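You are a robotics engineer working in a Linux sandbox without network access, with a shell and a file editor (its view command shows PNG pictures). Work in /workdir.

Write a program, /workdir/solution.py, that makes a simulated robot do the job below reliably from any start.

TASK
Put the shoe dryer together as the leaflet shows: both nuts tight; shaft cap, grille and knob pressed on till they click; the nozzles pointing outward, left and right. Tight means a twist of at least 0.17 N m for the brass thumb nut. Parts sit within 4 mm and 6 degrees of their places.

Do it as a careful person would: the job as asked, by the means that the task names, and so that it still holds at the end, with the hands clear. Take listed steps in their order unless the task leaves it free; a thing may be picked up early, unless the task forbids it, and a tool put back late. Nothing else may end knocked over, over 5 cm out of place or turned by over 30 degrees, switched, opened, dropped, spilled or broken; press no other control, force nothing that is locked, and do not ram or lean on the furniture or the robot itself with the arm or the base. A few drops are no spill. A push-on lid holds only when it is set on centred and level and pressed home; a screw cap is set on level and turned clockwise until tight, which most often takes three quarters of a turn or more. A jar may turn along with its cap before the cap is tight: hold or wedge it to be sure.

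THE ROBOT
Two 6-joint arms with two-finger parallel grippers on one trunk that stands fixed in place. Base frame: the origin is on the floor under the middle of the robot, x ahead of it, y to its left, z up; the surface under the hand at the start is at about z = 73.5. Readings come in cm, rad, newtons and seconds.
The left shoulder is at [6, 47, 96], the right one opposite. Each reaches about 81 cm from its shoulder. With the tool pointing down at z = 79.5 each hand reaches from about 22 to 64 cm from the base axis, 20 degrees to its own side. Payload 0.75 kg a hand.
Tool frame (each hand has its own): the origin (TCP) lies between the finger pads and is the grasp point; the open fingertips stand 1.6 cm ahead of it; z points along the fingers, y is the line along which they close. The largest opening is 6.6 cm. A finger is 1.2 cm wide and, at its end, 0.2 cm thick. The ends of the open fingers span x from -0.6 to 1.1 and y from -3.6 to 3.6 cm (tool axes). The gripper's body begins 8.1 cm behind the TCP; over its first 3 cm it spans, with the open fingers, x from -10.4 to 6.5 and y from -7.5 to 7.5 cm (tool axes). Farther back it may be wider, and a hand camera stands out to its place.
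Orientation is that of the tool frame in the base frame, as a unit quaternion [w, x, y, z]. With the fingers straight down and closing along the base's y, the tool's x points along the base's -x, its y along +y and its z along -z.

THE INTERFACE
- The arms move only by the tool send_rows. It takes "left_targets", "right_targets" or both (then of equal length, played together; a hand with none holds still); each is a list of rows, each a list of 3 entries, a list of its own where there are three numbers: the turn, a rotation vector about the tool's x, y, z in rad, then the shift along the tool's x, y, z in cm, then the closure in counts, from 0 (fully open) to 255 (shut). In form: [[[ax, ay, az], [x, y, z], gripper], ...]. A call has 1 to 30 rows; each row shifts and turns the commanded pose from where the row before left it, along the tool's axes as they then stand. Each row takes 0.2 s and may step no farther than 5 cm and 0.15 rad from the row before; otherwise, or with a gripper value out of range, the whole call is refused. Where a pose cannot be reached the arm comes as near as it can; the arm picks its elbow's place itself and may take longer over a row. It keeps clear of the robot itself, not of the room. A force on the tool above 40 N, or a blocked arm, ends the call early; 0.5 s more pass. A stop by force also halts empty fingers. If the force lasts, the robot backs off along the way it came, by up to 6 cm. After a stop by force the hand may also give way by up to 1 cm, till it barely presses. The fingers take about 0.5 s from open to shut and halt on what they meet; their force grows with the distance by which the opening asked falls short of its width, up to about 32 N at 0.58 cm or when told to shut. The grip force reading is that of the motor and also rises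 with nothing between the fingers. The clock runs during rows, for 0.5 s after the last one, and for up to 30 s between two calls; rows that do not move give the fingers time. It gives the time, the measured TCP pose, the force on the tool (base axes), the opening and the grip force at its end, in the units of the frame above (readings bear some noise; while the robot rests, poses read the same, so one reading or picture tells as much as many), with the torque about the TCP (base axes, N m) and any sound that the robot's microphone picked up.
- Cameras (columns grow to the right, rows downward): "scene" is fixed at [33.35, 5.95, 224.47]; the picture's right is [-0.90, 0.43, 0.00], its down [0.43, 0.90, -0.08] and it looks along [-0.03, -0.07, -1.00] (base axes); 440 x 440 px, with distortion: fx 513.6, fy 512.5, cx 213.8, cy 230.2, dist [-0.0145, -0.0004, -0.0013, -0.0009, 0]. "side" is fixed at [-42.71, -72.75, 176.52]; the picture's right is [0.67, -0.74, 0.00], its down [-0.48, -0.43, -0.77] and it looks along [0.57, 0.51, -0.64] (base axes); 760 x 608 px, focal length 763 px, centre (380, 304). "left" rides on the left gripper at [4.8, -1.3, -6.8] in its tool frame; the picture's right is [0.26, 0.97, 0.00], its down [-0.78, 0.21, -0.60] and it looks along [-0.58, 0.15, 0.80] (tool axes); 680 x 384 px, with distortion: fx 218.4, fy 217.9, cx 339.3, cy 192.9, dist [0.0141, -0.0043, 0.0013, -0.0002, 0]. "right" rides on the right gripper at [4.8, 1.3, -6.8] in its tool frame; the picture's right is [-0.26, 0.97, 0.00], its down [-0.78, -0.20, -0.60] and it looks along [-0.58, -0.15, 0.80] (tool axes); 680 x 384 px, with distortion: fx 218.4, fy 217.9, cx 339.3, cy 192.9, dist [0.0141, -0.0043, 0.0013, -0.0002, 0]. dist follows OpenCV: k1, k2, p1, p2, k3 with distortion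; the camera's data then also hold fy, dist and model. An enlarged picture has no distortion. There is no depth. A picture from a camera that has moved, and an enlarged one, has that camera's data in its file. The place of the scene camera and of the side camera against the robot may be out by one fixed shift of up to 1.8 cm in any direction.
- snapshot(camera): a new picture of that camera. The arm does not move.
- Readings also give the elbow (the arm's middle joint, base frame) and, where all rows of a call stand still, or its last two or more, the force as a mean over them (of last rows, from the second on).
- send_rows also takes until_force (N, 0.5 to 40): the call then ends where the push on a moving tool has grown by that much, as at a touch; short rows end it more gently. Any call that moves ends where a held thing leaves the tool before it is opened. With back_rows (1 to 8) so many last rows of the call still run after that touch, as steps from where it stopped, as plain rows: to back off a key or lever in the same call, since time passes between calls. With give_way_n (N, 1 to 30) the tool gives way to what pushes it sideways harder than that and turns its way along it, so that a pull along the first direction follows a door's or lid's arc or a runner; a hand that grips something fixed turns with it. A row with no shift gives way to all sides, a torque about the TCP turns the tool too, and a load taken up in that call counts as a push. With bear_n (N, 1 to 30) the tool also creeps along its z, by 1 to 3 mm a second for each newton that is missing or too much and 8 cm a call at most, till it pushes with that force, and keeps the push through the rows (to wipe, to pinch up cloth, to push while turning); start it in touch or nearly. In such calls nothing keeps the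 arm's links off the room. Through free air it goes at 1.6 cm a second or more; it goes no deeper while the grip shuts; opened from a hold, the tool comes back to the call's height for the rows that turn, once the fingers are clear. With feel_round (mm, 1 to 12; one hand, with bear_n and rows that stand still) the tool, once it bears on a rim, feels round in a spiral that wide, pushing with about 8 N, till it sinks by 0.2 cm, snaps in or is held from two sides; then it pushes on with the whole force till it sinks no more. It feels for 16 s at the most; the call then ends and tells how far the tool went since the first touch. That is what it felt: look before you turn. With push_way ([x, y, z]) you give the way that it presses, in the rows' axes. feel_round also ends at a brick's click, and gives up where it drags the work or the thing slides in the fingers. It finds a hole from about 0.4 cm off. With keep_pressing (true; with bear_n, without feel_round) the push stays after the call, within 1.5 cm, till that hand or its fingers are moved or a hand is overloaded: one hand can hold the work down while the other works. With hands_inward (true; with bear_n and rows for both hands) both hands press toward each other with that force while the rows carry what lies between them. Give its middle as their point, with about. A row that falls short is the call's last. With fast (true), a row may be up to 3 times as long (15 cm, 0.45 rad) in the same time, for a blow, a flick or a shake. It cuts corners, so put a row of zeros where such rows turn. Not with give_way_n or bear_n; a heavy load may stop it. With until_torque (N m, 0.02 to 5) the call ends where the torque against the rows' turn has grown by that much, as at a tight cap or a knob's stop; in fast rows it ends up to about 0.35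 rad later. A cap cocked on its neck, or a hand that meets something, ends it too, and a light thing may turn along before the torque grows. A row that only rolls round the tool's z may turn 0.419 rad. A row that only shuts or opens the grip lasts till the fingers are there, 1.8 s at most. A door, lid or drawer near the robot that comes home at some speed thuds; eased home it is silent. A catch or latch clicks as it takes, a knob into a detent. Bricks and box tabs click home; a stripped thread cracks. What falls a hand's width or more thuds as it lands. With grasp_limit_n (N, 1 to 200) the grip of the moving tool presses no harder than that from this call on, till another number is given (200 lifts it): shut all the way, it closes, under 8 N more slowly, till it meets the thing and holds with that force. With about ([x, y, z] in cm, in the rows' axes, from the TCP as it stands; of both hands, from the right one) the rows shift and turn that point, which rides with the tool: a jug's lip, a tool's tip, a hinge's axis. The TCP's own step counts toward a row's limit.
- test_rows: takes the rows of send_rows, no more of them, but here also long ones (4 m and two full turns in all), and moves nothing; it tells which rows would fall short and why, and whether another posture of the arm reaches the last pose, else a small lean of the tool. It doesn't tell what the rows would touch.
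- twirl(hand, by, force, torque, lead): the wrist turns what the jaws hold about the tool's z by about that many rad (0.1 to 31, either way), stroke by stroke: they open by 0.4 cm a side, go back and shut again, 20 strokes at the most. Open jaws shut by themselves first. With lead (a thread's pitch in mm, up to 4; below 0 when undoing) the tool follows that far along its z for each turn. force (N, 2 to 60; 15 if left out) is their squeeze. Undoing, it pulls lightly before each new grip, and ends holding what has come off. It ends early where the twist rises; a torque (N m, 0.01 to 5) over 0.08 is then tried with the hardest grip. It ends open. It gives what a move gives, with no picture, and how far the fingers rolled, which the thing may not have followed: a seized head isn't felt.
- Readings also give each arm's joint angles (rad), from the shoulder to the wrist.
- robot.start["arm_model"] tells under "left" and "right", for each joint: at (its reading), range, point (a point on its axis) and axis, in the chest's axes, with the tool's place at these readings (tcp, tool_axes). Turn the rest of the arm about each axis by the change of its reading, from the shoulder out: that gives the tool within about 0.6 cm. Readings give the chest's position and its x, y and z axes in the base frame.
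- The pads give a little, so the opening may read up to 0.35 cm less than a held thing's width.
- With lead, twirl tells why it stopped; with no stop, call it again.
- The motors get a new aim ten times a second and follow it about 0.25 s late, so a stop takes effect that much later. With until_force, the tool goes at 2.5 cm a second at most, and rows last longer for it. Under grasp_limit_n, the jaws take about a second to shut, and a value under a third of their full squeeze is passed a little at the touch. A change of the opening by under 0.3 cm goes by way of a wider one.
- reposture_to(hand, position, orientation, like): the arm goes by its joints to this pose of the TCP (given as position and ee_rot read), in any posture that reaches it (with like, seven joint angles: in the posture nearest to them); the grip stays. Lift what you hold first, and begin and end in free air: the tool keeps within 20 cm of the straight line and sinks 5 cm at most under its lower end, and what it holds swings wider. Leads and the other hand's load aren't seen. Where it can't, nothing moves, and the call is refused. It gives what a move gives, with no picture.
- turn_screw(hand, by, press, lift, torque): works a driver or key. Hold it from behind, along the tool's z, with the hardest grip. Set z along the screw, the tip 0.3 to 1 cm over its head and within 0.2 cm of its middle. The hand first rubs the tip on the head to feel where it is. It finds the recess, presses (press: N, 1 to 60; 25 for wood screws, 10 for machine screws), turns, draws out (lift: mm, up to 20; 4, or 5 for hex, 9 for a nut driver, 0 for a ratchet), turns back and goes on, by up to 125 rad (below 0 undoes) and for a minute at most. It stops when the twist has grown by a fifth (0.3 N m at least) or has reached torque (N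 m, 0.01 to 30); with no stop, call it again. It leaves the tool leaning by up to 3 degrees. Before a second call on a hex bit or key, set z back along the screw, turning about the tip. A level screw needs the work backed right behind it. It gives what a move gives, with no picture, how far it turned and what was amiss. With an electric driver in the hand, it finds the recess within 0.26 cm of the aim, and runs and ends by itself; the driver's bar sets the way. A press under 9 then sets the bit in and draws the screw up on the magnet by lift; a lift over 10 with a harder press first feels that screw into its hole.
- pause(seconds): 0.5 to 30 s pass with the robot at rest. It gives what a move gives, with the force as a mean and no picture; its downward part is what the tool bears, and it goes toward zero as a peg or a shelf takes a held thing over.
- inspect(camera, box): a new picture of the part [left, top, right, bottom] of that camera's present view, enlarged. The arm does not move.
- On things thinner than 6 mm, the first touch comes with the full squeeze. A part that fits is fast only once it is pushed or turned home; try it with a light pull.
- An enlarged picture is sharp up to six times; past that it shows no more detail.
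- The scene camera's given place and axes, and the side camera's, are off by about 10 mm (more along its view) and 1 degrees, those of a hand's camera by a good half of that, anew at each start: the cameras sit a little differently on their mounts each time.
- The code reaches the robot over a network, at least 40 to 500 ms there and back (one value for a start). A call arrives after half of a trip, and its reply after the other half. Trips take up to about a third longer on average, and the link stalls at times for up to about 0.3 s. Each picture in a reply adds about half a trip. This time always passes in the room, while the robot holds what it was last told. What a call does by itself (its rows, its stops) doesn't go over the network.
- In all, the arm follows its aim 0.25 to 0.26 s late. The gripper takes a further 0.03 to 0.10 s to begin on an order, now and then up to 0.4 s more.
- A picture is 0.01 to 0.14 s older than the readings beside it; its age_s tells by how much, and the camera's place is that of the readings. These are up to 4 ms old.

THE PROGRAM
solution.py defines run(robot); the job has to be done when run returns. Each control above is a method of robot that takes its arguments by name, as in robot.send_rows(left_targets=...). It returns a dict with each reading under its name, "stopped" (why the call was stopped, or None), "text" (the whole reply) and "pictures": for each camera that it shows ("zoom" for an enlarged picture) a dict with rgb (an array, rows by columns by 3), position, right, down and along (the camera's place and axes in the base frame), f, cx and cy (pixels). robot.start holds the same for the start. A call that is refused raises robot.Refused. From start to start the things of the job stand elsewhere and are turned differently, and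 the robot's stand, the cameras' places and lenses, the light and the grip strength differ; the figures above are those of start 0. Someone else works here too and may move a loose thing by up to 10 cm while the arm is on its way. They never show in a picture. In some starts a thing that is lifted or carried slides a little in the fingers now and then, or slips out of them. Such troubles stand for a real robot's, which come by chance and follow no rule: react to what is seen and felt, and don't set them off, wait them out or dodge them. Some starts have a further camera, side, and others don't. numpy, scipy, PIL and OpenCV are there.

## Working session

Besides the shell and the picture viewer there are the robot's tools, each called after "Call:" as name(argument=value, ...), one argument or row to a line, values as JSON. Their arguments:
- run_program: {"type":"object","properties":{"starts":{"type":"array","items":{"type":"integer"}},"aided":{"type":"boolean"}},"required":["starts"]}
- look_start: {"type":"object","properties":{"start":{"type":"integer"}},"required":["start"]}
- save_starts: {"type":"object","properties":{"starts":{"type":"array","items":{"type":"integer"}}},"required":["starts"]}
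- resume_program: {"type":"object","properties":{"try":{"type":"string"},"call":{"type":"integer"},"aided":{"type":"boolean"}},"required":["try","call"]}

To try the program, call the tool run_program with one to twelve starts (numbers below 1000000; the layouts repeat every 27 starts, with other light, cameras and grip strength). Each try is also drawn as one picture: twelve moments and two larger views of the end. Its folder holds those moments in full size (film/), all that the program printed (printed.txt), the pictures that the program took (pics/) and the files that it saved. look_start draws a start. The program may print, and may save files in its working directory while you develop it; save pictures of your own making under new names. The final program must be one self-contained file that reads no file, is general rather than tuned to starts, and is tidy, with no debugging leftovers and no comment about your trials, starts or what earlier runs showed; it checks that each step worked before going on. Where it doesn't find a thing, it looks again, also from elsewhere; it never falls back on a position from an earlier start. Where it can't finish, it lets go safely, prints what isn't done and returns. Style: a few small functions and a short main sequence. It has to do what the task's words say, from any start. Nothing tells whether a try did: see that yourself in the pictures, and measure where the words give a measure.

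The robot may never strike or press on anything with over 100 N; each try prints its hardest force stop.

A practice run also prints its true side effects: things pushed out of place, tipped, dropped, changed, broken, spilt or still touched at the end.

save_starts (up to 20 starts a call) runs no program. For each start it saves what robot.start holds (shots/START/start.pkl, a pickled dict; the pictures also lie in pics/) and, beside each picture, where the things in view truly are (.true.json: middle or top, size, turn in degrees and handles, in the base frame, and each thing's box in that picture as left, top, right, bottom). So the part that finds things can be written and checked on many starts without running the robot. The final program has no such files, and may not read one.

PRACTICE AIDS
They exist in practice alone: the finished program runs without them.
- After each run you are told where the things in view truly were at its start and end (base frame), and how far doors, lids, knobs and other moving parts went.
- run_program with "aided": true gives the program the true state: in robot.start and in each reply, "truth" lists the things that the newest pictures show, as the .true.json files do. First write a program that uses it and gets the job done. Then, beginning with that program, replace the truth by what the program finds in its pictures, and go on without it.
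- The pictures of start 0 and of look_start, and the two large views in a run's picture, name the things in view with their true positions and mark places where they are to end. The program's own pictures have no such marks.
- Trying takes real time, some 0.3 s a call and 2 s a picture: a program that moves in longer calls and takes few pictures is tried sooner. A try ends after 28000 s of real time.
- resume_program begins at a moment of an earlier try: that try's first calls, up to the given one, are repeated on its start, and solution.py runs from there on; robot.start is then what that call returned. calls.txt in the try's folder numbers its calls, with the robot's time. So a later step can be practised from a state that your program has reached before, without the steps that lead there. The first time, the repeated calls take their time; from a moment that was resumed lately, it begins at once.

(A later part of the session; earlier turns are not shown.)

```bash
cd /workdir && cat src/c_track.py src/g_plan.py
```

```text
# ---------------------------------------------------------------- fitting shapes to pictures

PAD = 48


class Lens:
    """A pinhole camera at a pose."""

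    def __init__(self, picture, camera):
        self.f, self.centre = picture["f"], np.array([picture["cx"], picture["cy"]])
        self.size, self.camera, self.eye = np.array(picture["rgb"].shape[1::-1]), camera, camera[:3, 3]

    def local(self, points):
        return (points - self.camera[:3, 3]) @ self.camera[:3, :3]

    def pixels(self, points):
        p = self.local(points)
        return self.centre + self.f * p[..., :2] / np.maximum(p[..., 2:], 0.1)

    def inside(self, points, margin=3):
        at = self.pixels(points)
        return ((at > margin) & (at < self.size - 1 - margin)).all(-1) & (self.local(points)[..., 2] > 2)

    def on_level(self, pixels, z):
        """Where the rays of these pixels meet the height z."""
        flat_rays = (np.asarray(pixels, float) - self.centre) / self.f
        rays = flat_rays @ self.camera[:3, :2].T + self.camera[:3, 2]
        return self.camera[:3, 3] + rays * (z - self.camera[2, 3]) / np.minimum(rays[..., 2:], -0.05)


class View(Lens):
    """An undistorted picture, its camera's pose and the solids that block it."""

    def __init__(self, picture, camera, blockers=()):
        super().__init__(picture, camera)
        self.rgb, self.blockers, self.maps = np.ascontiguousarray(picture["rgb"]), list(blockers), {}
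        light = cv2.GaussianBlur(np.log(self.rgb.astype(np.float32) + 20), (0, 0), 0.9)
        gx, gy = (cv2.Sobel(light, -1, a, 1 - a, scale=1 / 8) for a in (1, 0))
        mean = np.full((1, 3), 1 / 3)
        self.tensor = cv2.merge([cv2.transform(g, mean) for g in (gx * gx, gx * gy, gy * gy)])
        self.slope = cv2.merge([cv2.transform(g, mean) for g in (gx, gy)])
        self.faint = max(0.018, 3.0 * math.sqrt(np.median(self.tensor[::4, ::4, 0])))

    def free(self, points):
        seen = self.inside(points)
        if seen.any():
            aim = unit(points[seen].mean(0) - self.eye)
            spread = math.acos(min(1, (unit(points[seen] - self.eye) @ aim).min()))
            for hull in self.blockers:
                way = hull.middle - self.eye
                far = math.sqrt(way @ way)
                if far < hull.radius or math.acos(min(1, way @ aim / far)) < spread + math.asin(hull.radius / far):
                    seen[seen] = ~hull.hides(points[seen], self.eye)
        return seen

    def visible(self, shape, T, most=1200):
        """The contour samples of the shape at T (in its own frame) that this view shows."""
        eye = carry(inv(T), self.camera[:3, 3])
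        rows = shape.contours(eye)
        rows = rows[self.free(carry(T, rows[:, :3]))]
        rows = rows[abs((unit(rows[:, :3] - eye) * rows[:, 3:6]).sum(1)) < 0.996]
        rows = rows[np.linspace(0, len(rows) - 1, min(len(rows), most)).astype(int)]
        for hull in shape.hulls:
            rows = rows[~hull.hides(rows[:, :3], eye)]
        return rows

    def project(self, rows, T):
        points = carry(T, rows[:, :3])
        at = self.pixels(points)
        along = unit(self.pixels(points + 0.01 * rows[:, 3:6] @ T[:3, :3].T) - at)
        return points, at, np.c_[-along[:, 1], along[:, 0]]

    def sample(self, image, at):
        at = at.astype(np.float32)
        return cv2.remap(image, at[..., 0], at[..., 1], cv2.INTER_LINEAR)

    def contrast(self, tensor, nx, ny):
        """Edge contrast across the normal (nx, ny), less that along it."""
        across = nx * nx * tensor[..., 0] + 2 * nx * ny * tensor[..., 1] + ny * ny * tensor[..., 2]
        along = tensor[..., 0] + tensor[..., 2] - across
        return np.sqrt(np.maximum(across - 3 * along, 0))

    def nearest_edges(self, at, normals, shades, reach):
        """Per sample: the signed distance to the likeliest edge, and its strength."""
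        steps = np.arange(-reach - 1, reach + 2)
        spots = at[:, None] + steps[:, None] * normals[:, None]
        along = 1.5 * np.c_[normals[:, 1], -normals[:, 0]][:, None]
        tensor = sum(self.sample(self.tensor, spots + k * along) for k in (-1, 0, 1)) / 3
        c = self.contrast(tensor, normals[:, :1], normals[:, 1:])
        left, mid, right = c[:, :-2], c[:, 1:-1], c[:, 2:]
        rise = (self.sample(self.slope, spots[:, 1:-1]) * normals[:, None]).sum(2) * shades[:, None]
        strength = (mid / (mid + 0.5 * self.faint)) ** 2 * ((mid > left) & (mid >= right) & (rise <= 0))
        best = np.arange(len(at)), (strength * np.exp(-(steps[1:-1] / (1.3 * reach)) ** 2)).argmax(1)
        fine = 0.5 * (left - right)[best] / np.minimum((left - 2 * mid + right)[best], -1e-9)
        return steps[1:-1][best[1]] + np.clip(fine, -0.5, 0.5), strength[best]

    def edge_maps(self, cell):
        """Coarse, padded maps of edge strength for eight directions."""
        if cell not in self.maps:
            maps = []
            for a in np.arange(8) * math.pi / 8:
                c = self.contrast(self.tensor, math.cos(a), math.sin(a))
                c = cv2.dilate(c * c / (c * c + 2 * self.faint ** 2), np.ones((cell + 1, cell + 1)))
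                maps.append(np.pad(cv2.GaussianBlur(c[cell // 2::cell, cell // 2::cell], (0, 0), 0.6), PAD))
            self.maps[cell] = maps
        return self.maps[cell]

    def best_shifts(self, shape, T, reach, count, paint=None):
        """Scores and poses, shifted across the view by up to reach cm, where the edges
        match best; with a paint mask, also where the body lies on that paint."""
        rows = self.visible(shape, T, 160)
        if len(rows) < 12:
            return []
        points, at, normals = self.project(rows, T)
        scale = self.f / self.local(points)[:, 2].mean()
        cell = int(np.clip(math.sqrt(reach * scale) / 2, 2, 8))
        n = min(math.ceil(reach * scale / cell), PAD - 2)
        maps, bins = self.edge_maps(cell), direction_bins(normals)
        corners = (at // cell).astype(int) + PAD - n
        score = sum(maps[b][v:v + 2 * n + 1, u:u + 2 * n + 1] for b, (u, v) in zip(bins, corners)) / len(at)
        if paint is not None:
            grid = cell * np.stack(np.meshgrid(*[np.arange(-n, n + 1)] * 2), -1).reshape(-1, 2)
            body = self.sample(paint, self.pixels(carry(T, shape.body))[:, None] + grid)
            score *= body.mean(0).reshape(score.shape) ** 0.5
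        peaks = np.argwhere(score == cv2.dilate(score, np.ones((5, 5))))
        peaks = peaks[np.argsort(-score[tuple(peaks.T)])[:count]]
        middle = points.mean(0)
        aims = middle + (peaks[:, ::-1] - n) @ self.camera[:3, :2].T * cell / scale
        return [(score[tuple(p)], pose(self.eye, between(middle - self.eye, aim - self.eye)) @ pose(-self.eye) @ T)
                for p, aim in zip(peaks, aims)]

    def best_slides(self, shape, T, reach):
        """Scores and poses, slid on the table by up to reach cm and turned, where the edges match best."""
        rows, maps, found = self.visible(shape, T, 120), np.array(self.edge_maps(6)), []
        steps = np.arange(-reach, reach + 0.1, 0.4)
        shifts = np.stack(np.meshgrid(steps, steps, [0]), -1).reshape(-1, 3)
        for yaw in np.arange(-2.5 * reach, 2.5 * reach + 1, 2.5) * DEG if len(rows) > 12 else []:
            S = T @ flat(0, 0, 0, yaw)
            points, _, normals = self.project(rows, S)
            at = np.clip(self.pixels(points + shifts[:, None]) // 6, -1, self.size // 6 + 1).astype(int) + PAD
            score = maps[direction_bins(normals), at[..., 1], at[..., 0]].mean(1)
            found += [(score[k], shifted(S, shifts[k])) for k in np.argsort(-score)[:12]]
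        return found


def direction_bins(normals):
    return np.round(np.arctan2(normals[:, 1], normals[:, 0]) * 8 / math.pi).astype(int) % 8


def distinct(guesses, count):
    """The best of these scored poses, without near repeats."""
    kept = []
    for score, T in sorted(guesses, key=lambda guess: -guess[0]):
        if len(kept) < count and all(norm(T[:3, 3] - S[:3, 3]) > 0.6 or norm(T[:3, :3] - S[:3, :3]) > 0.3 for _, S in kept):
            kept.append((score, T))
    return kept


class Fit:
    """A fitted pose, the share of its edges that were found, and its covariance about the middle."""

    def __init__(self, T, score=0.0, count=0, cover=np.eye(6) * 99, middle=(0, 0, 0)):
        self.T, self.score, self.count, self.cover, self.middle = T, score, count, cover, middle
        self.spread = np.sqrt(np.diag(cover))


def doubt(shift, tilt, axes=np.eye(3)):
    """Information matrix for a pose known to shift (cm) and tilt (degrees) along axes."""
    sigma = np.r_[np.broadcast_to(shift, 3), np.broadcast_to(tilt, 3) * DEG]
    frame = np.kron(np.eye(2), axes)
    return frame @ np.diag(sigma ** -2.0) @ frame.T


def edge_equations(view, rows, T, pivot, reach):
    points, at, normals = view.project(rows, T)
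    miss, strength = view.nearest_edges(at, normals, rows[:, 6], reach)
    p = view.local(points)
    pull = np.c_[normals, -(normals * p[:, :2]).sum(1) / p[:, 2]] * (view.f / p[:, 2:]) @ view.camera[:3, :3].T
    return np.c_[pull, cross(points - pivot, pull)], miss, strength, view.f / p[:, 2]


def refine(shape, views, T, prior, information, reaches=(9, 6, 4, 3, 2, 2)):
    """Move T till the shape's edges lie on those of the views."""
    middle = shape.middle
    for k, reach in enumerate(reaches):
        if k % 2 == 0:
            seen = [(v, rows) for v in views for rows in [v.visible(shape, T)] if len(rows) > 5]
        if not seen:
            return Fit(T)
        pivot = carry(T, middle)
        parts = [edge_equations(v, rows, T, pivot, reach) for v, rows in seen]
        J, miss, strength, scale = (np.concatenate(p) for p in zip(*parts))
        noise = np.hypot(0.6, 0.012 * scale)
        drift, step = offset(T, prior, middle), np.zeros(6)
        for width in (0.6 * reach, 0.35 * reach, 0.2 * reach):
            weight = strength / (1 + ((miss - J @ step) / np.hypot(width, noise)) ** 2) ** 2
            weight *= 0.15 / (noise ** 2 + 0.01 * reach ** 2)
            H = J.T @ (J * weight[:, None]) + information
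            step = np.linalg.solve(H, J.T @ (weight * miss) - information @ drift)
        T = nudged(T, step, pivot)
    score = np.mean(strength * np.exp(-0.5 * ((miss - J @ step) / (1.6 * noise)) ** 2))
    return Fit(T, score, len(miss), inv(H), middle)


def locate(shape, views, prior, information, reach=0.0, tries=3):
    """The best fit within about reach cm of the prior pose."""
    starts = [prior] + ([T for _, T in views[0].best_shifts(shape, prior, reach, tries)] if reach else [])
    fits = [refine(shape, views, T, prior, information) for T in starts]
    most = max(f.count for f in fits)
    return max(fits, key=lambda f: f.score * min(1, f.count / (0.6 * most + 1)))


# ---------------------------------------------------------------- planning grips

Grip = collections.namedtuple("Grip", "width heights depth floor aside", defaults=[0.38])
GRIPS = {  # what is pinched: its width, the heights to pinch at, how far out on the pads, the tips' lowest height
    "fan": Grip(5.4, [1.0], 0.9, 0.2),
    "cap": Grip(1.4, [0.75], 1.15, 0.25),
    "filter": Grip(0.8, [4.1], 0.8, 3.0),
    "pot": Grip(4.0, [2.9], 0.6, 1.5),
    "lid": Grip(5.1, [0.2], 1.45, 0.0),
    "nut": Grip(2.38, [1.1], 0.85, 0.25, 0.3),
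    "grille": Grip(5.6, [0.95], 1.25, 0.58),
    "knob": Grip(2.4, [0.95], 1.1, 0.42),
    "long tube": Grip(3.4, [10.3, 8.0, 5.0, 11.6], 0.6, 1.0),
    "short tube": Grip(3.4, [4.6, 2.6, 5.6], 0.6, 0.8),
    "nozzle": Grip(3.44, [1.6, 2.5], 0.7, 0.25),
}
SPOUT = pose((1.9, 0, 5.6), about_y(63 * DEG))
PADS, TIPS, LENS = np.array([(0.3, 0, 1.05), (0.385, 0, 1.6), (4.8, 0, -6.8)])
THREAD = 0.6
WALL, STUB = Grip(0.4, [5.0], 0.6, 3.0), Grip(2.6, [1.5], 0.8, 0.65)
ROUND = ("fan", "cap", "pot", "nut", "grille", "knob", "long tube", "short tube")
TIPPY = {"filter": 15, "nozzle": 6}
SNAPPING = ("cap", "grille", "knob")
TOP_HEAVY = ("nozzle", "long tube", "short tube")
DOWNWARD = about_y(math.pi)


class Thing:
    """A thing on the bench; slot is where it has been fitted, fast whether it clicked or is tight."""

    def __init__(self, kind, T):
        self.kind, self.shape, self.T = kind, SHAPES[kind], T
        self.slot, self.fast, self.turned = None, False, 0.0

    def hulls(self, T=None):
        return [hull.moved(self.T if T is None else T) for hull in self.shape.hulls]

    def middle(self):
        return carry(self.T, self.shape.middle)


class Terrain:
    """A height map of the bench, widened by growing margins, and tool poses that led to trouble."""

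    CELL, LOW, SIZE = 0.2, np.array([-4, -95]), np.array([520, 950])
    MARGINS = (0, 0.2, 0.4, 0.8, 1.2, 1.8, 2.6, 3.6)

    def __init__(self, ground, hulls, failed=()):
        top, self.failed = ground.copy(), failed
        for hull in hulls:
            (i0, j0), (i1, j1) = self.cells(hull.corners.min(0)), self.cells(hull.corners.max(0)) + 1
            xy = self.LOW + self.CELL * (np.stack(np.mgrid[i0:i1, j0:j1], -1) + 0.5)
            planes = hull.planes[hull.planes[:, 2] > 0.05]
            roof = (-(xy @ planes[:, :2].T + planes[:, 3] - 0.1 * norm(planes[:, :2], axis=1)) / planes[:, 2]).min(-1)
            covered = np.zeros(roof.shape, np.uint8)
            cv2.fillConvexPoly(covered, cv2.convexHull((self.cells(hull.corners) - (i0, j0))[:, ::-1].astype(np.int32)), 1)
            np.maximum(top[i0:i1, j0:j1], np.minimum(roof, hull.corners[:, 2].max()) * covered, out=top[i0:i1, j0:j1])
        self.levels = [top]
        for k in range(1, round(self.MARGINS[-1] / self.CELL) + 1):
            top = cv2.dilate(top, cv2.getStructuringElement(cv2.MORPH_CROSS if k % 2 else cv2.MORPH_RECT, (3, 3)))
            if round(k * self.CELL, 1) in self.MARGINS:
                self.levels.append(top)

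    @classmethod
    def cells(cls, points):
        return np.clip(((points[..., :2] - cls.LOW) / cls.CELL).astype(int), 0, cls.SIZE - 1)

    def clearance(self, points):
        """The level room round each set of points; below zero where one lies in something."""
        index, z = self.cells(points) @ (self.SIZE[1], 1), points[..., 2]
        room = np.full(points.shape[:-2], -1.0)
        for margin, level in zip(self.MARGINS, self.levels):
            room[(z > level.take(index)).all(-1)] = margin
        return room


def carry_all(poses, points):
    return points @ np.swapaxes(poses[..., :3, :3], -1, -2) + poses[..., None, :3, 3]


def opening(kind, slack=None):
    return min(OPEN, GRIPS[kind].width + (slack or (0.7 if kind == "filter" else 1.1)))


def pinch(grip, place, yaw, lean):
    """The tool's pose whose pads meet at place, leaning about the line along which they close."""
    T = pose(place, about_z(yaw) @ about_y(lean) @ DOWNWARD) @ pose((-grip.aside, 0, -grip.depth))
    return shifted(T, UP * max(0, grip.floor - carry(T, hand_points(grip.width)[:12])[:, 2].min()))


@functools.cache
def grips_of(kind):
    """Tool poses in the thing's frame: one row for each way to hold it, one column for each
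    turn of the thing that makes no difference."""
    grip, shape = GRIPS[kind], SHAPES[kind]
    leans = np.array([0, 7, 15, 22, 30, 37, 44, 50, 57, 65, 75, 90]) * DEG
    places, yaws, turns = [(0, 0, z) for z in grip.heights], [0], range(0, 360, 12)
    if kind == "nozzle":
        yaws, turns = np.arange(0, 360, 15) * DEG, [0]
    elif kind == "filter":
        turns = [0, 180]
    elif kind == "lid":
        places, yaws, turns = [(0, k * 4.93, grip.heights[0]) for k in (-1, 1)], [0, math.pi], [0]
    grips = [pinch(grip, place, yaw, lean) for place in places for yaw in yaws for lean in np.r_[leans, -leans[1:]]]
    if kind == "nozzle":
        grips += [pinch(grip, places[0], yaw, a * DEG) for yaw in yaws[::2] for a in range(110, 251, 20)]
        grips += [SPOUT @ pinch(grip._replace(floor=-9), (0, 0, 0), yaw, a * DEG) for yaw in yaws for a in range(-135, 136, 15)
                  if abs(a) > 25 or math.sin(yaw) ** 2 < 0.1]
    skin = np.r_[hand_points(opening(kind, 1.8))[:48], hand_points(grip.width + 0.3)[48:]]
    if kind == "lid":
        grips += [pinch(STUB, (x, y, STUB.heights[0]), math.atan2(y, x) + k * math.pi / 2, lean * DEG)
                  for x, y in SPIGOTS for k in (-1, 1) for lean in range(-50, 51, 10)]
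    else:
        grips = [G for G in grips if min(hull.gap(carry(G, skin)).min() for hull in shape.hulls) > 0.15
                 and carry(inv(G), shape.corners)[:, 2].min() > -6]
    return np.array([[flat(0, 0, 0, a * DEG) @ G for a in turns] for G in grips])


@functools.cache
def drawbacks(kind):
    """A cost for grips that hold less surely, or that spoil the hand camera's view."""
    grips, shape = grips_of(kind), SHAPES[kind]
    if kind == "lid":
        return 2.0 * (abs(grips[..., 0, 3]) < 5)
    if "tube" in kind:
        to_lens = np.min([hull.gap(carry_all(grips, LENS[None]))[..., 0] for hull in shape.hulls], 0)
        foot = inv(grips)[..., :3, 3] - LENS
        return 0.8 * (4.6 - to_lens).clip(0) ** 2 + 9 * np.arctan2(foot[..., 0], foot[..., 2]).clip(0, 0.25)
    if kind != "nozzle":
        return 5 * (kind == "filter") * grips[..., 2, 0].clip(0)
    to_lens = norm(carry_all(inv(grips), shape.corners) - LENS, axis=-1).min(-1)
    fingers = carry_all(grips, hand_points(GRIPS[kind].width)[48:])
    to_fingers = np.min([hull.gap(fingers).min(-1) for hull in shape.hulls], 0)
    by_spout = carry_all(grips, PADS[None])[..., 0, 2] > 4.5
    return by_spout * (3 + 4 * abs(grips[..., 2, 1])) + (4.2 - to_lens).clip(0, 2) + 1.0 * (to_fingers < 0.22)


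@functools.cache
def seating_costs(kind):
    """A cost for leaning grips, and for those from which a nozzle hides its seat from the camera."""
    grips = grips_of(kind)[:, 0]
    slant = np.arccos(unit(carry_all(grips, LENS[None]))[:, 0, 2])
    return np.arccos(-grips[:, 2, 2].clip(-1, 1)) + 3 * (kind == "nozzle") * (1 - slant / (28 * DEG)).clip(0)


def rests_of(kind):
    """Attitudes in which a thing can be set down."""
    turns = [flat(0, 0, 0, a * DEG) for a in (range(0, 360, 45) if kind in ("nozzle", "filter", "lid") else [0])]
    downs = FALLEN[kind][:2] if kind == "nozzle" else []
    return turns + [T @ pose(axes=between(np.array(down), -UP)) for T in turns for down in downs]


def backed(T, distance):
    return T @ pose((0, 0, -distance))


def crowding(tools, terrain, width):
    """A cost for the hand's nearness to things; infinite where it is blocked, or its way out is."""
    skin = hand_points(width)
    points = carry_all(tools, np.r_[skin, skin[skin[:, 2] < -14][::2] - (0, 0, 6)])
    points[..., 24:, 2] -= 0.4
    room = terrain.clearance(points)
    return np.where(room < 0.2, np.inf, 1.5 / (room + 0.1).clip(0.1))


def efforts(chain, tools, terrain, width):
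    """What it costs to go to these tool poses; infinite where they are out of reach or blocked."""
    cost = chain.strain(tools) + 2.5 * (1 + tools[..., 2, 2]).clip(0) ** 0.5
    some = np.isfinite(cost)
    near = tools[some]
    cost[some] += 0.4 * (chain.strain(raised(near, 3)).clip(0, 9) + chain.strain(backed(near, 5)).clip(0, 9))
    if terrain is not None:
        cost[some] += np.where(terrain.clearance(chain.forearm(near)) < 2.6, np.inf, crowding(near, terrain, width))
        for T in terrain.failed:
            unlike = ((near - T) ** 2)[:, :3, :3].sum((1, 2))
            cost[some] += 4 * np.exp(-unlike / 0.3) * (norm((near - T)[:, :3, 3], axis=1) < 7)
    return cost


def best_turns(chain, kind, T, terrain, extra=0):
    """For each grip of a thing at T: its least cost and the tool's pose for that."""
    tools = T @ grips_of(kind)
    cost = efforts(chain, tools, terrain, opening(kind)) + extra + drawbacks(kind)
    return cost.min(1), tools[np.arange(len(tools)), cost.argmin(1)]
```

```bash
cd /workdir && cat src/j_hands.py
```

```text
# ---------------------------------------------------------------- picking up and putting on

TIGHT_TWIST = 0.2
TOUCHES = {"nozzle": 1, "filter": 3, "grille": 3}
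ATTEMPTS = {"nozzle": 10, "lid": 3}
THREAD_ANGLE = 39.0


def unspun(kind, T, like):
    """A round thing's pose T, turned about its axis to be nearest to another."""
    return pose(T[:3, 3], between(like[:3, 2], T[:3, 2]) @ like[:3, :3]) if kind in ROUND else T


def hover_over(thing, tool):
    """The tool drawn back till its fingertips are clear of the thing."""
    return backed(tool, 3.6 - carry(inv(tool) @ thing.T, thing.shape.corners)[:, 2].min())


def belief(view, thing, fit):
    """How well a fit is borne out; a nozzle must also show its colour."""
    points = carry(fit.T, thing.shape.body)
    red, _, blue = view.sample(view.rgb, view.pixels(points)[None])[0].T + 5.0
    orange = (red > 2.1 * blue)[view.free(points)]
    share = orange.mean() if thing.kind == "nozzle" and len(orange) > 5 else 1
    return fit.score * (fit.count >= 40) * min(1, share / 0.75)


def other_ways(bench, thing, T):
    """Poses that a thing seen poorly at T may have instead: a nozzle turned, a tube cocked on its spigot."""
    if thing.kind == "nozzle" and T[2, 2] > 0.9:
        return [T @ flat(0, 0, 0, a * DEG) for a in range(20, 360, 20)]
    leans = [about_z(a * DEG)[0] * lean * DEG for lean in (10, 20) for a in range(0, 360, 45)]
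    cocked = [nudged(thing.T, np.r_[0, 0, 0, lean], carry(thing.T, SPIGOT * UP)) for lean in leans]
    return cocked if "tube" in thing.kind and bench.on_housing(thing) else []


def track(cell, arm, thing, reach, tilt=None, guesses=()):
    """Measure a resting thing's pose from close by; tell whether it was seen."""
    view = cell.screened(arm.look(thing.middle(), thing.shape.radius + reach), thing)
    tilt = tilt or (8 if thing.kind == "nozzle" else 0.7)
    unsure, nearer = doubt((2, 2, 0.3), (tilt, tilt, 15)), unit(view.eye - thing.middle())
    fits = [locate(thing.shape, [view], T, unsure, 0.4) for T in guesses]
    for depth in 0, 0.7, -0.7:
        fits.append(locate(thing.shape, [view], shifted(thing.T, depth * nearer), unsure, reach))
        if fits[-1].score > 0.55:
            break
    fit = max(fits, key=lambda fit: belief(view, thing, fit) + 0.04 * (fit in fits[:len(guesses)]))
    if belief(view, thing, fit) < 0.6:
        others = [locate(thing.shape, [view], T, unsure, 0.8, 1) for T in other_ways(cell.bench, thing, fit.T)]
        fit = max([fit] + others, key=lambda f: belief(view, thing, f) + 0.08 * (f is fit))
    print("  track", thing.kind, round(belief(view, thing, fit), 2), fit.count, round(fit.score, 2), offset(fit.T, thing.T)[:3], offset(fit.T, thing.T)[3:] / DEG)  #dbg
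    show(view, (thing.shape, fit.T))  #dbg
    if belief(view, thing, fit) < 0.37:
        return False
    thing.T = unspun(thing.kind, fit.T, thing.T)
    return True


def check_hold(cell, arm, view=None, reach=0.6):
    """Measure how the load sits in the fingers; tell by what angle it has turned in them."""
    thing, before, axes = arm.load, arm.load.T, arm.tool()[:3, :3]
    view = cell.screened(copy.copy(view or arm.look(thing.middle(), thing.shape.radius + 0.6)), thing)
    fit = locate(thing.shape, [view], before, doubt((0.4, 0.15, 0.3), (2, 3, 3), axes), reach)
    slips, swings = (0, -6, 6, -12, 12, -20, 20, -30, 30), range(40, 330, 12) if thing.kind in TOP_HEAVY else ()
    for least, angles in (max(0.5, 0.85 * arm.match), slips), (0.41, swings):
        if fit.score < least:
            turned = [nudged(before, np.r_[0, 0, 0, a * DEG * axes[:, 1]], carry(arm.tool(), UP)) for a in angles]
            slid = [locate(thing.shape, [view], T, doubt((1, 0.2, 1), 5, axes), 1.5, 1) for T in turned]
            fit = max([fit] + slid, key=lambda f: f.score * min(1, f.count / (0.8 * fit.count + 1)) + 0.08 * (f is fit)
                      - 0.5 * (thing.shape.radius < 2) * norm(offset(f.T, before)[3:]))
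    print("  hold", round(fit.score, 2), fit.count, arm.width, offset(inv(arm.tool()) @ fit.T, arm.held) * np.r_[1, 1, 1, [1 / DEG] * 3])  #dbg
    show(view, (thing.shape, fit.T))  #dbg
    if fit.score > 0.3:
        thing.T = unspun(thing.kind, fit.T, before)
        arm.held, arm.match = inv(arm.tool()) @ thing.T, fit.score
    angle = norm(offset(thing.T, before)[3:])
    if angle > 22 * DEG:
        raise Trouble(f"the {thing.kind} has swung round in the fingers")
    return angle


def roomy_opening(cell, thing, tool, slacks):
    """The widest of these openings for which there is room round a thing."""
    terrain, tool = cell.bench.terrain(thing), raised(tool, 0.4)
    widths = [opening(thing.kind, slack) for slack in slacks]
    return max((w for w in widths if terrain.clearance(carry(tool, hand_points(w))) >= 0.4), default=opening(thing.kind))


def gripping(cell, thing, grip):
    """The tool's pose for a grip; on a nozzle, with the fingertips well clear of what it rests on."""
    tool, low = thing.T @ grip, max(TABLE - 0.2, carry(thing.T, thing.shape.corners)[:, 2].min())
    floor = low + (0.9 if cell.bench.on_housing(thing) else 0.5) if thing.kind == "nozzle" else 0
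    return raised(tool, max(0, floor - carry(tool, hand_points(opening(thing.kind))[:12])[:, 2].min()))


def reach_for(cell, arm, thing, tool):
    """Bring the open fingers round a thing, watching it on the way; tell whether the grip still suits it."""
    grip, tilt = inv(thing.T) @ tool, 5 if cell.bench.aloft(thing) and not thing.slot else None
    arm.closure = closure_for(roomy_opening(cell, thing, tool, (1.1, 1.45, 1.8)))
    cell.travel(arm, raised(hover_over(thing, tool), 1))
    for look, reach in enumerate((2.0, 1.0, 0.6, 0.6)):
        before = thing.middle()
        if not track(cell, arm, thing, reach, tilt):
            cell.bench.ghosts.append(thing)
            raise Trouble(f"the {thing.kind} is not where it was", thing)
        if norm(offset(thing.T @ grip, tool)[3:]) > 25 * DEG:
            return False
        tool = gripping(cell, thing, grip)
        arm.glide(hover_over(thing, tool))
        if look and norm(thing.middle() - before) < 0.3:
            break
    arm.glide(backed(tool, 1.4), 1.0, until_force=12)
    if arm.ease(tool, 8) > (1.0 if thing.kind in TOP_HEAVY + ("pot",) else 0.6):
        arm.glide(hover_over(thing, arm.tool()), 1.0)
        raise Trouble(f"the fingers do not get round the {thing.kind}")
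    print("  at pick", offset(arm.tool(), tool)[:3])  #dbg
    return True


def pick(cell, arm, thing):
    arm.load, arm.held, arm.match = thing, inv(arm.tool()) @ thing.T, 0.7
    arm.grip(0)
    arm.follow(cell.rising(arm, arm.tool(), 4))
    arm.snapped, arm.balks = False, 0
    check_hold(cell, arm)


def tool_for(cell, arm, goal):
    """The tool's pose that brings the load to the goal, in the handiest of its like turns."""
    kind = arm.load.kind
    turns = range(0, 360, 6) if kind in ROUND else [0, 180] if kind == "filter" else [0]
    tools = np.array([goal @ flat(0, 0, 0, a * DEG) @ inv(arm.held) for a in turns])
    for terrain, lift in ((cell.bench.terrain(arm.load), 0), (cell.bench.terrain(arm.load), 0.8), (None, 0.8)):
        cost = efforts(arm.chain, raised(tools, lift), terrain, opening(kind))
        if cost.min() < np.inf:
            return tools[cost.argmin()]
    return tools[norm(arm.chain.wrist(tools), axis=1).argmin()]


def goal_for(cell, slot, like):
    """The slot's pose, in the one of its equal turns that is nearest to another pose."""
    goals = [cell.bench.housing.T @ slot.place @ flat(0, 0, 0, a) for a in (0, math.pi * (slot.kind == "filter"))]
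    return unspun(slot.kind, min(goals, key=lambda T: norm(T - like)), like)


def tube_under(cell, slot):
    """The tube that a nozzle's slot lies on."""
    return next(cell.bench.fitted(tube) for tube in SLOTS["tube"] if norm((tube.place - slot.place)[:2, 3]) < 1)


def sight_seat(cell, arm, slot):
    """The slot's pose and the load's, measured in one enlarged view."""
    goal = goal_for(cell, slot, arm.load.T)
    rim = raised(goal, slot.rim - slot.place[2, 3])[:3, 3]
    view = arm.look((rim + arm.load.middle()) / 2, arm.load.shape.radius + 1.5 + norm(rim - arm.load.middle()) / 2)
    check_hold(cell, arm, view, 0.3)
    if slot.kind == "nozzle":
        base = tube_under(cell, slot)
        shape, view, unsure, reach = base.shape, cell.screened(view, base), doubt((0.4, 0.4, 0.15), 0.7), 0.8
    else:
        base, (shape, view), unsure, reach = cell.bench.housing, cell.landmark(view), doubt((0.15, 0.15, 0.05), 0.2), 0.3
    fit = locate(shape, [view], base.T, unsure, reach)
    seen = unspun(base.kind, fit.T, base.T) @ inv(base.T) @ goal if fit.score > 0.3 else goal
    print("  seat", round(fit.score, 2), fit.count, offset(seen, goal)[:3], "load off", offset(arm.load.T, seen) * np.r_[1, 1, 1, [1 / DEG] * 3])  #dbg
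    show(view, (shape, fit.T))  #dbg
    if fit.count > 150 and fit.score < 0.2 and slot.kind not in ("nozzle", "lid"):
        raise Trouble(f"the seat of the {slot.kind} is not where it was")
    if fit.count > 100 and fit.score < 0.35 and slot.kind == "nozzle":
        raise Trouble(f"the {base.kind} is not on its spigot", base)
    return seen


def poise(cell, arm, slot, height):
    """Bring the load this high over its slot; tell the slot's pose as it is seen from there."""
    goal = sight_seat(cell, arm, slot)
    for _ in range(3):
        arm.glide(raised(goal, height) @ inv(arm.held), 0.7)
        goal = sight_seat(cell, arm, slot)
        if norm((goal - arm.load.T)[:2, 3]) < 0.7:
            break
    return goal


class Hunch:
    """Where to try next for a seat, beside the place at which it was seen along a line of sight."""

    def __init__(self, sight, kind):
        steps = np.linspace(-0.8, 0.8, 41)
        self.spots, self.aim = np.stack(np.meshgrid(steps, steps), -1).reshape(-1, 2), np.zeros(2)
        error, self.capture = (0.3, 0.3) if kind == "nozzle" else (0.09, 0.16)
        spread = error ** 2 * np.eye(2) + 0.25 ** 2 * np.outer(sight[:2], sight[:2])
        self.odds = (1 + (self.spots @ inv(spread) * self.spots).sum(1) / 4) ** -3

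    def rule_out(self, spot):
        far = norm(self.spots - spot, axis=1) / self.capture
        self.odds *= 1 - 0.6 * np.exp(-far ** 2)
        self.aim = self.spots[np.argmax(self.odds * np.exp(-far / 3))]


def creep(arm, goal, lift, calm, hunch):
    """Lower the load in small steps, steering it over its seat and feeling round; tell whether it went in.
    A nozzle is not slid about, since its tube would rock along."""
    kind, touches, aim = arm.load.kind, 0, hunch.aim
    inside = -0.7 if kind in TOP_HEAVY else -0.4
    for step in range(45):
        miss, push = offset(goal, arm.load.T), arm.force[2] - calm
        height = -miss[2] - lift
        print("     ", step, -miss[:2], round(height, 2), arm.force, miss[3:] / DEG, aim)  #dbg
        if arm.snapped or height < inside:
            return arm.snapped or norm(miss[:2]) < 0.9
        jammed = (touches or push > 5) and norm(arm.force[:2]) > 15 or push > 9 and height > 0.6
        if jammed or touches > TOUCHES.get(kind, 14):
            break
        if push > 5 and height < 0.6:
            inside, touches = inside if touches or kind in TOP_HEAVY else height - 0.22, touches + 1
            hunch.rule_out(-miss[:2])
            aim = aim if kind == "nozzle" else hunch.aim
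        aside, tilt = miss[:2] + aim, miss[3:] - np.clip(miss[3:], -0.6 * DEG, 0.6 * DEG)
        over = touches or height < -0.1 or norm(aside) < 0.08 + 0.004 * step + 0.5 * max(height - 0.2, 0)
        sink = np.interp(push, (2, 5, 8, 11), (-max(0.14, 0.3 * height), -0.04, 0, 0.1)) if over else 0
        arm.nudge(np.r_[0.7 * aside, sink, 0.4 * tilt], arm.load.T[:3, 3])
    return kind in SNAPPING and height < (0.2 if kind == "grille" else -0.2)


def lower(arm, point, level, calm):
    """Take a point of the tool straight down till it clicks or bears on something at about this level."""
    goal = np.r_[carry(arm.tool(), point)[:2], level]
    for _ in range(20):
        miss = goal - carry(arm.tool(), point)
        print("   lower", -miss, arm.force)  #dbg
        if arm.snapped or arm.force[2] - calm > 5 or miss[2] > 0.8:
            break
        aside = 0.7 * (miss[:2] - np.clip(miss[:2], -0.12, 0.12))
        arm.nudge(np.r_[aside, np.clip(0.4 * miss[2], -0.6, -0.15), 0, 0, 0], carry(arm.tool(), point))


def press(cell, arm, level, lift, calm):
    """Push the load down till it clicks or sits; tell whether it is in."""
    thing = arm.load
    if thing.kind == "filter" and check_hold(cell, arm) > 3 * DEG:
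        return False
    lower(arm, arm.held[:3, 3], level, calm)
    for force in range(6, 18 if thing.kind in SNAPPING else 8 if thing.kind in TOP_HEAVY else 14, 2):
        if arm.snapped or thing.kind not in SNAPPING and thing.T[2, 3] < level + 0.25:
            break
        arm.bear(force * UP, arm.held[:3, 3])
        print("   press", force, round(thing.T[2, 3] - level, 2), arm.force, arm.lag / DEG)  #dbg
    if arm.snapped:
        return True
    check_hold(cell, arm)
    print("   in", round(thing.T[2, 3] - level, 2), thing.T[:3, 2])  #dbg
    upright = angle_between(thing.T[:3, 2], UP) < 5 * DEG
    return upright and -0.5 < thing.T[2, 3] - level < np.clip(0.45, 0.33 * lift, 0.6 * lift)


def let_go(cell, arm):
    """Open as wide as there is room, and draw back. The least pull would undo a click, so that push stays on."""
    thing, arm.load = arm.load, None
    if not arm.snapped:
        arm.relax()
    arm.grip(roomy_opening(cell, thing, arm.tool(), [1.1] if thing.kind == "cap" else (1.1, 1.5, 2.0, 2.6)))
    arm.glide(hover_over(thing, arm.tool()), 1.0)
    thing.fast = arm.snapped and thing.kind in SNAPPING


def put_down(cell, arm, goal):
    thing, tool = arm.load, tool_for(cell, arm, goal)
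    goal, arm.snapped = tool @ arm.held, False
    cell.travel(arm, raised(tool, 3))
    check_hold(cell, arm)
    calm = arm.calm()
    arm.glide(raised(goal, 1) @ inv(arm.held), 1.0, until_force=10)
    lower(arm, arm.held[:3, 3], goal[2, 3], calm)
    if thing.T[2, 3] > goal[2, 3] + 1 + arm.balks ** 2:
        arm.balks += 1
        raise Trouble(f"something keeps the {thing.kind} off the table")
    let_go(cell, arm)
    if not track(cell, arm, thing, 1.5):
        raise Trouble(f"the {thing.kind} did not stay where it was put", thing)


def insert(cell, arm, slot):
    """Bring the load to its slot and put it in."""
    lift, hunch = slot.rim - slot.place[2, 3], None
    for attempt in range(ATTEMPTS.get(slot.kind, 7)):
        above = raised(tool_for(cell, arm, cell.bench.housing.T @ slot.place), lift + 3)
        if not attempt or norm((above - arm.tool())[:3, 3]) > 1.5:
            cell.travel(arm, above)
        if slot.kind != "lid" and not cell.keep_sight(arm):
            continue
        goal, calm = poise(cell, arm, slot, lift + 0.8), arm.calm()
        hunch = hunch or Hunch(unit((goal - arm.camera())[:3, 3]), slot.kind)
        cell.calibration.doubt_housing(0.1, 0.2 * DEG)
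        if creep(arm, goal, lift, calm, hunch) and press(cell, arm, goal[2, 3], lift, calm):
            return
        arm.glide(raised(arm.tool(), goal[2, 3] + lift + 3 - arm.load.T[2, 3]), 0.7)
    raise Trouble(f"the {slot.kind} does not go in", tube_under(cell, slot) if slot.kind == "nozzle" else None)


def confirm(cell, arm, thing, slot):
    """Look at a thing that should be in its slot, and note it as fitted if it is; tell whether it was seen."""
    if slot.kind != "lid":
        cell.sight_housing(arm, 3)
    goal = goal_for(cell, slot, thing.T)
    guesses = [goal @ flat(0, 0, 0, a * DEG) for a in ((0, -10, 10, -22, 22) if slot.kind == "nozzle" else [0])]
    if not thing.fast and not track(cell, arm, thing, 1.0, 2.5, guesses):
        return False
    goal = goal_for(cell, slot, thing.T)
    miss = offset(thing.T, goal, thing.shape.middle)
    print("  FINAL", thing.kind, thing.fast, miss * np.r_[1, 1, 1, [1 / DEG] * 3])  #dbg
    sits = norm(miss[:2]) < 0.8 and miss[2] < 0.5 and abs(miss[3:]).max() < 4.5 * DEG
    if thing.fast or sits:
        thing.slot, thing.T = slot, goal
    elif norm(miss[:2]) < 0.8:
        thing.T[2, 3] = max(thing.T[2, 3], goal[2, 3])
    return True


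def mount(cell, arm, slot):
    """Fit the load into its slot, let go and see that it sits."""
    thing = arm.load
    insert(cell, arm, slot)
    let_go(cell, arm)
    if not confirm(cell, arm, thing, slot):
        raise Trouble(f"the {thing.kind} is not to be seen in its place", thing)
    if not thing.slot:
        raise Trouble(f"the {thing.kind} does not sit right")


def push_home(cell, thing):
    """Press a seated part with the shut fingertips till it clicks."""
    top, before = thing.shape.corners[:, 2].max(), thing.T
    arm, tool = cell.approach(gazes(carry(thing.T, top * UP), [0]) @ pose(-TIPS), 0, thing)
    if not cell.keep_sight(arm):
        return
    arm.glide(raised(thing.T @ inv(before) @ tool, 1), 0.7)
    arm.glide(raised(thing.T @ inv(before) @ tool, 0.7))
    arm.snapped = False
    lower(arm, TIPS, thing.T[2, 3] + top, arm.calm())
    for force in range(6, 32, 2):
        if not arm.snapped:
            arm.bear(force * UP, TIPS)
            print("   push", force, carry(arm.tool(), TIPS) - carry(thing.T, top * UP), arm.force)  #dbg
    arm.relax()
    arm.glide(raised(arm.tool(), 3), 1.0)
    thing.fast = arm.snapped
    if not thing.fast:
        thing.slot = None
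        raise Trouble(f"the {thing.kind} does not click")


def nut_pose(cell, nut):
    """Where a nut should be on its stud after the turns that it has had."""
    return raised(goal_for(cell, nut.slot, nut.T), -THREAD * min(1, nut.turned / THREAD_ANGLE))


def wrench(arm, place, idle):
    """Twist on in small steps with the hardest grip, stopping if the fingers slip; tell the twist that the nut stood."""
    arm.grip(0)
    aim, width, peak, firm = arm.q, arm.width, 0.0, arm.q[5]
    for _ in range(14):
        print("    wrench", round(arm.q[5], 3), "twist", round(arm.twist, 2), "idle", round(idle, 2), arm.force, arm.width)  #dbg
        twist = arm.twist - max(idle, 0.02)
        peak, firm = max(peak, twist), firm if peak > 0.15 else arm.q[5]
        slipping = peak > 0.15 and twist < peak - 0.08 or arm.q[5] > firm + 0.2 or abs(arm.width - width) > 0.08
        if peak > 0.26 or slipping:
            break
        last, aim = aim, arm.pivoted(aim + np.eye(6)[5] * (0.1 if twist < 0.13 else 0.05), PADS, place)
        arm.lead(aim - last)
    return peak


def stroke(arm, nut, angle):
    """Grip the nut, turn it by up to this angle and open; tell whether it proved tight."""
    place, first = nut.T[:3, 3], arm.q[5]
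    arm.sweep(first + 0.1, PADS, place)
    idle, stopped = arm.twist, None
    arm.grip(2.0)
    if arm.width > 2.2:
        if nut.turned < 7:
            arm.nudge(np.array([0, 0, -0.12, 0, 0, 0]), place)
        stopped = arm.sweep(first + angle, PADS, place, until_torque=0.12)
    print("   stroke", round(nut.turned, 1), "twist", round(arm.twist, 2), "idle", round(idle, 2), arm.force, arm.width, str(stopped)[:70])  #dbg
    tight = "torque" in (stopped or "") and wrench(arm, place, idle) > TIGHT_TWIST
    nut.turned += arm.q[5] - first - 0.1
    arm.grip(3.8)
    return tight


def tighten(cell, nut):
    """Run a nut down in strokes till it proves tight twice in a row."""
    top, nut.T, proofs = goal_for(cell, nut.slot, nut.T), nut_pose(cell, nut), 0
    cost, side, tool, angle = cell.bench.strokes(top, cell.bench.terrain(nut))
    if cost == np.inf:
        raise Trouble("no hand gets over the nut")
    print("TIGHTEN", side, round(cost, 1), angle, tool[:3, 2])  #dbg
    arm = cell.use(side)
    reach_for(cell, arm, nut, tool)
    first = arm.q[5]
    for _ in range(math.ceil(46 / angle) + 8):
        proofs = proofs + 1 if stroke(arm, nut, angle) else 0
        arm.sweep(first, PADS, nut.T[:3, 3])
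        if proofs == 2 or not track(cell, arm, nut, 0.5):
            break
        centred = shifted(tool, (nut.T - top)[:3, 3] * (1, 1, 0))
        print("   nut", offset(nut.T, nut_pose(cell, nut))[:3], "tool", offset(arm.tool(), centred, PADS) * np.r_[1, 1, 1, [1 / DEG] * 3])  #dbg
        for _ in range(3):
            if norm(offset(arm.tool(), centred, PADS) * (1, 1, 1, 7, 7, 7)) > 0.4:
                arm.glide(centred, 0.5)
    arm.glide(hover_over(nut, arm.tool()), 1.0)
    cell.calibration.doubt_housing(0.3, 1 * DEG)
    cell.sight_housing(arm, 3)
    seat = raised(goal_for(cell, nut.slot, nut.T), -THREAD)
    if not track(cell, arm, nut, 1.0, 0.7, [seat]):
        raise Trouble("the nut is not on its stud", nut)
    print("  TIGHT", proofs, round(nut.turned, 1), offset(nut.T, seat)[:3])  #dbg
    nut.fast = proofs == 2 and (nut.T[2, 3] < seat[2, 3] + 0.4 or nut.turned > 0.85 * THREAD_ANGLE)
    nut.T = seat
    if not nut.fast:
        raise Trouble("the nut is not tight yet")


def tug(cell, site):
    """Slide the housing to the site by one of its walls."""
    housing = cell.bench.housing
    site = pose(site[:3, 3], housing.T[:3, :3])
    move = cell.bench.tugs(site, cell.bench.terrain())
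    if move.cost == np.inf:
        raise Trouble("no hand gets at the housing's wall")
    arm, grip = cell.use(move.side), inv(housing.T) @ move.pick
    arm.closure = closure_for(2.2)
    cell.travel(arm, backed(move.pick, 5))
    if not cell.keep_sight(arm):
        raise Trouble("the housing is not where it was")
    arm.glide(backed(housing.T @ grip, 3))
    if arm.ease(housing.T @ grip, 8) < 0.7:
        arm.grip(0)
        grip = inv(housing.T) @ arm.tool()
        arm.glide(site @ grip, 1.0)
        print("  tugged", offset(arm.tool(), site @ grip) * np.r_[1, 1, 1, [1 / DEG] * 3], arm.force, arm.reply["stopped"])  #dbg
        arm.relax()
        cell.calibration.doubt_housing(1.5, 6 * DEG, arm.tool() @ inv(grip))
        cell.shift_housing(cell.calibration.housing())
        arm.grip(2.2)
    arm.glide(backed(arm.tool(), 5))
    cell.study_housing(move.side)
```

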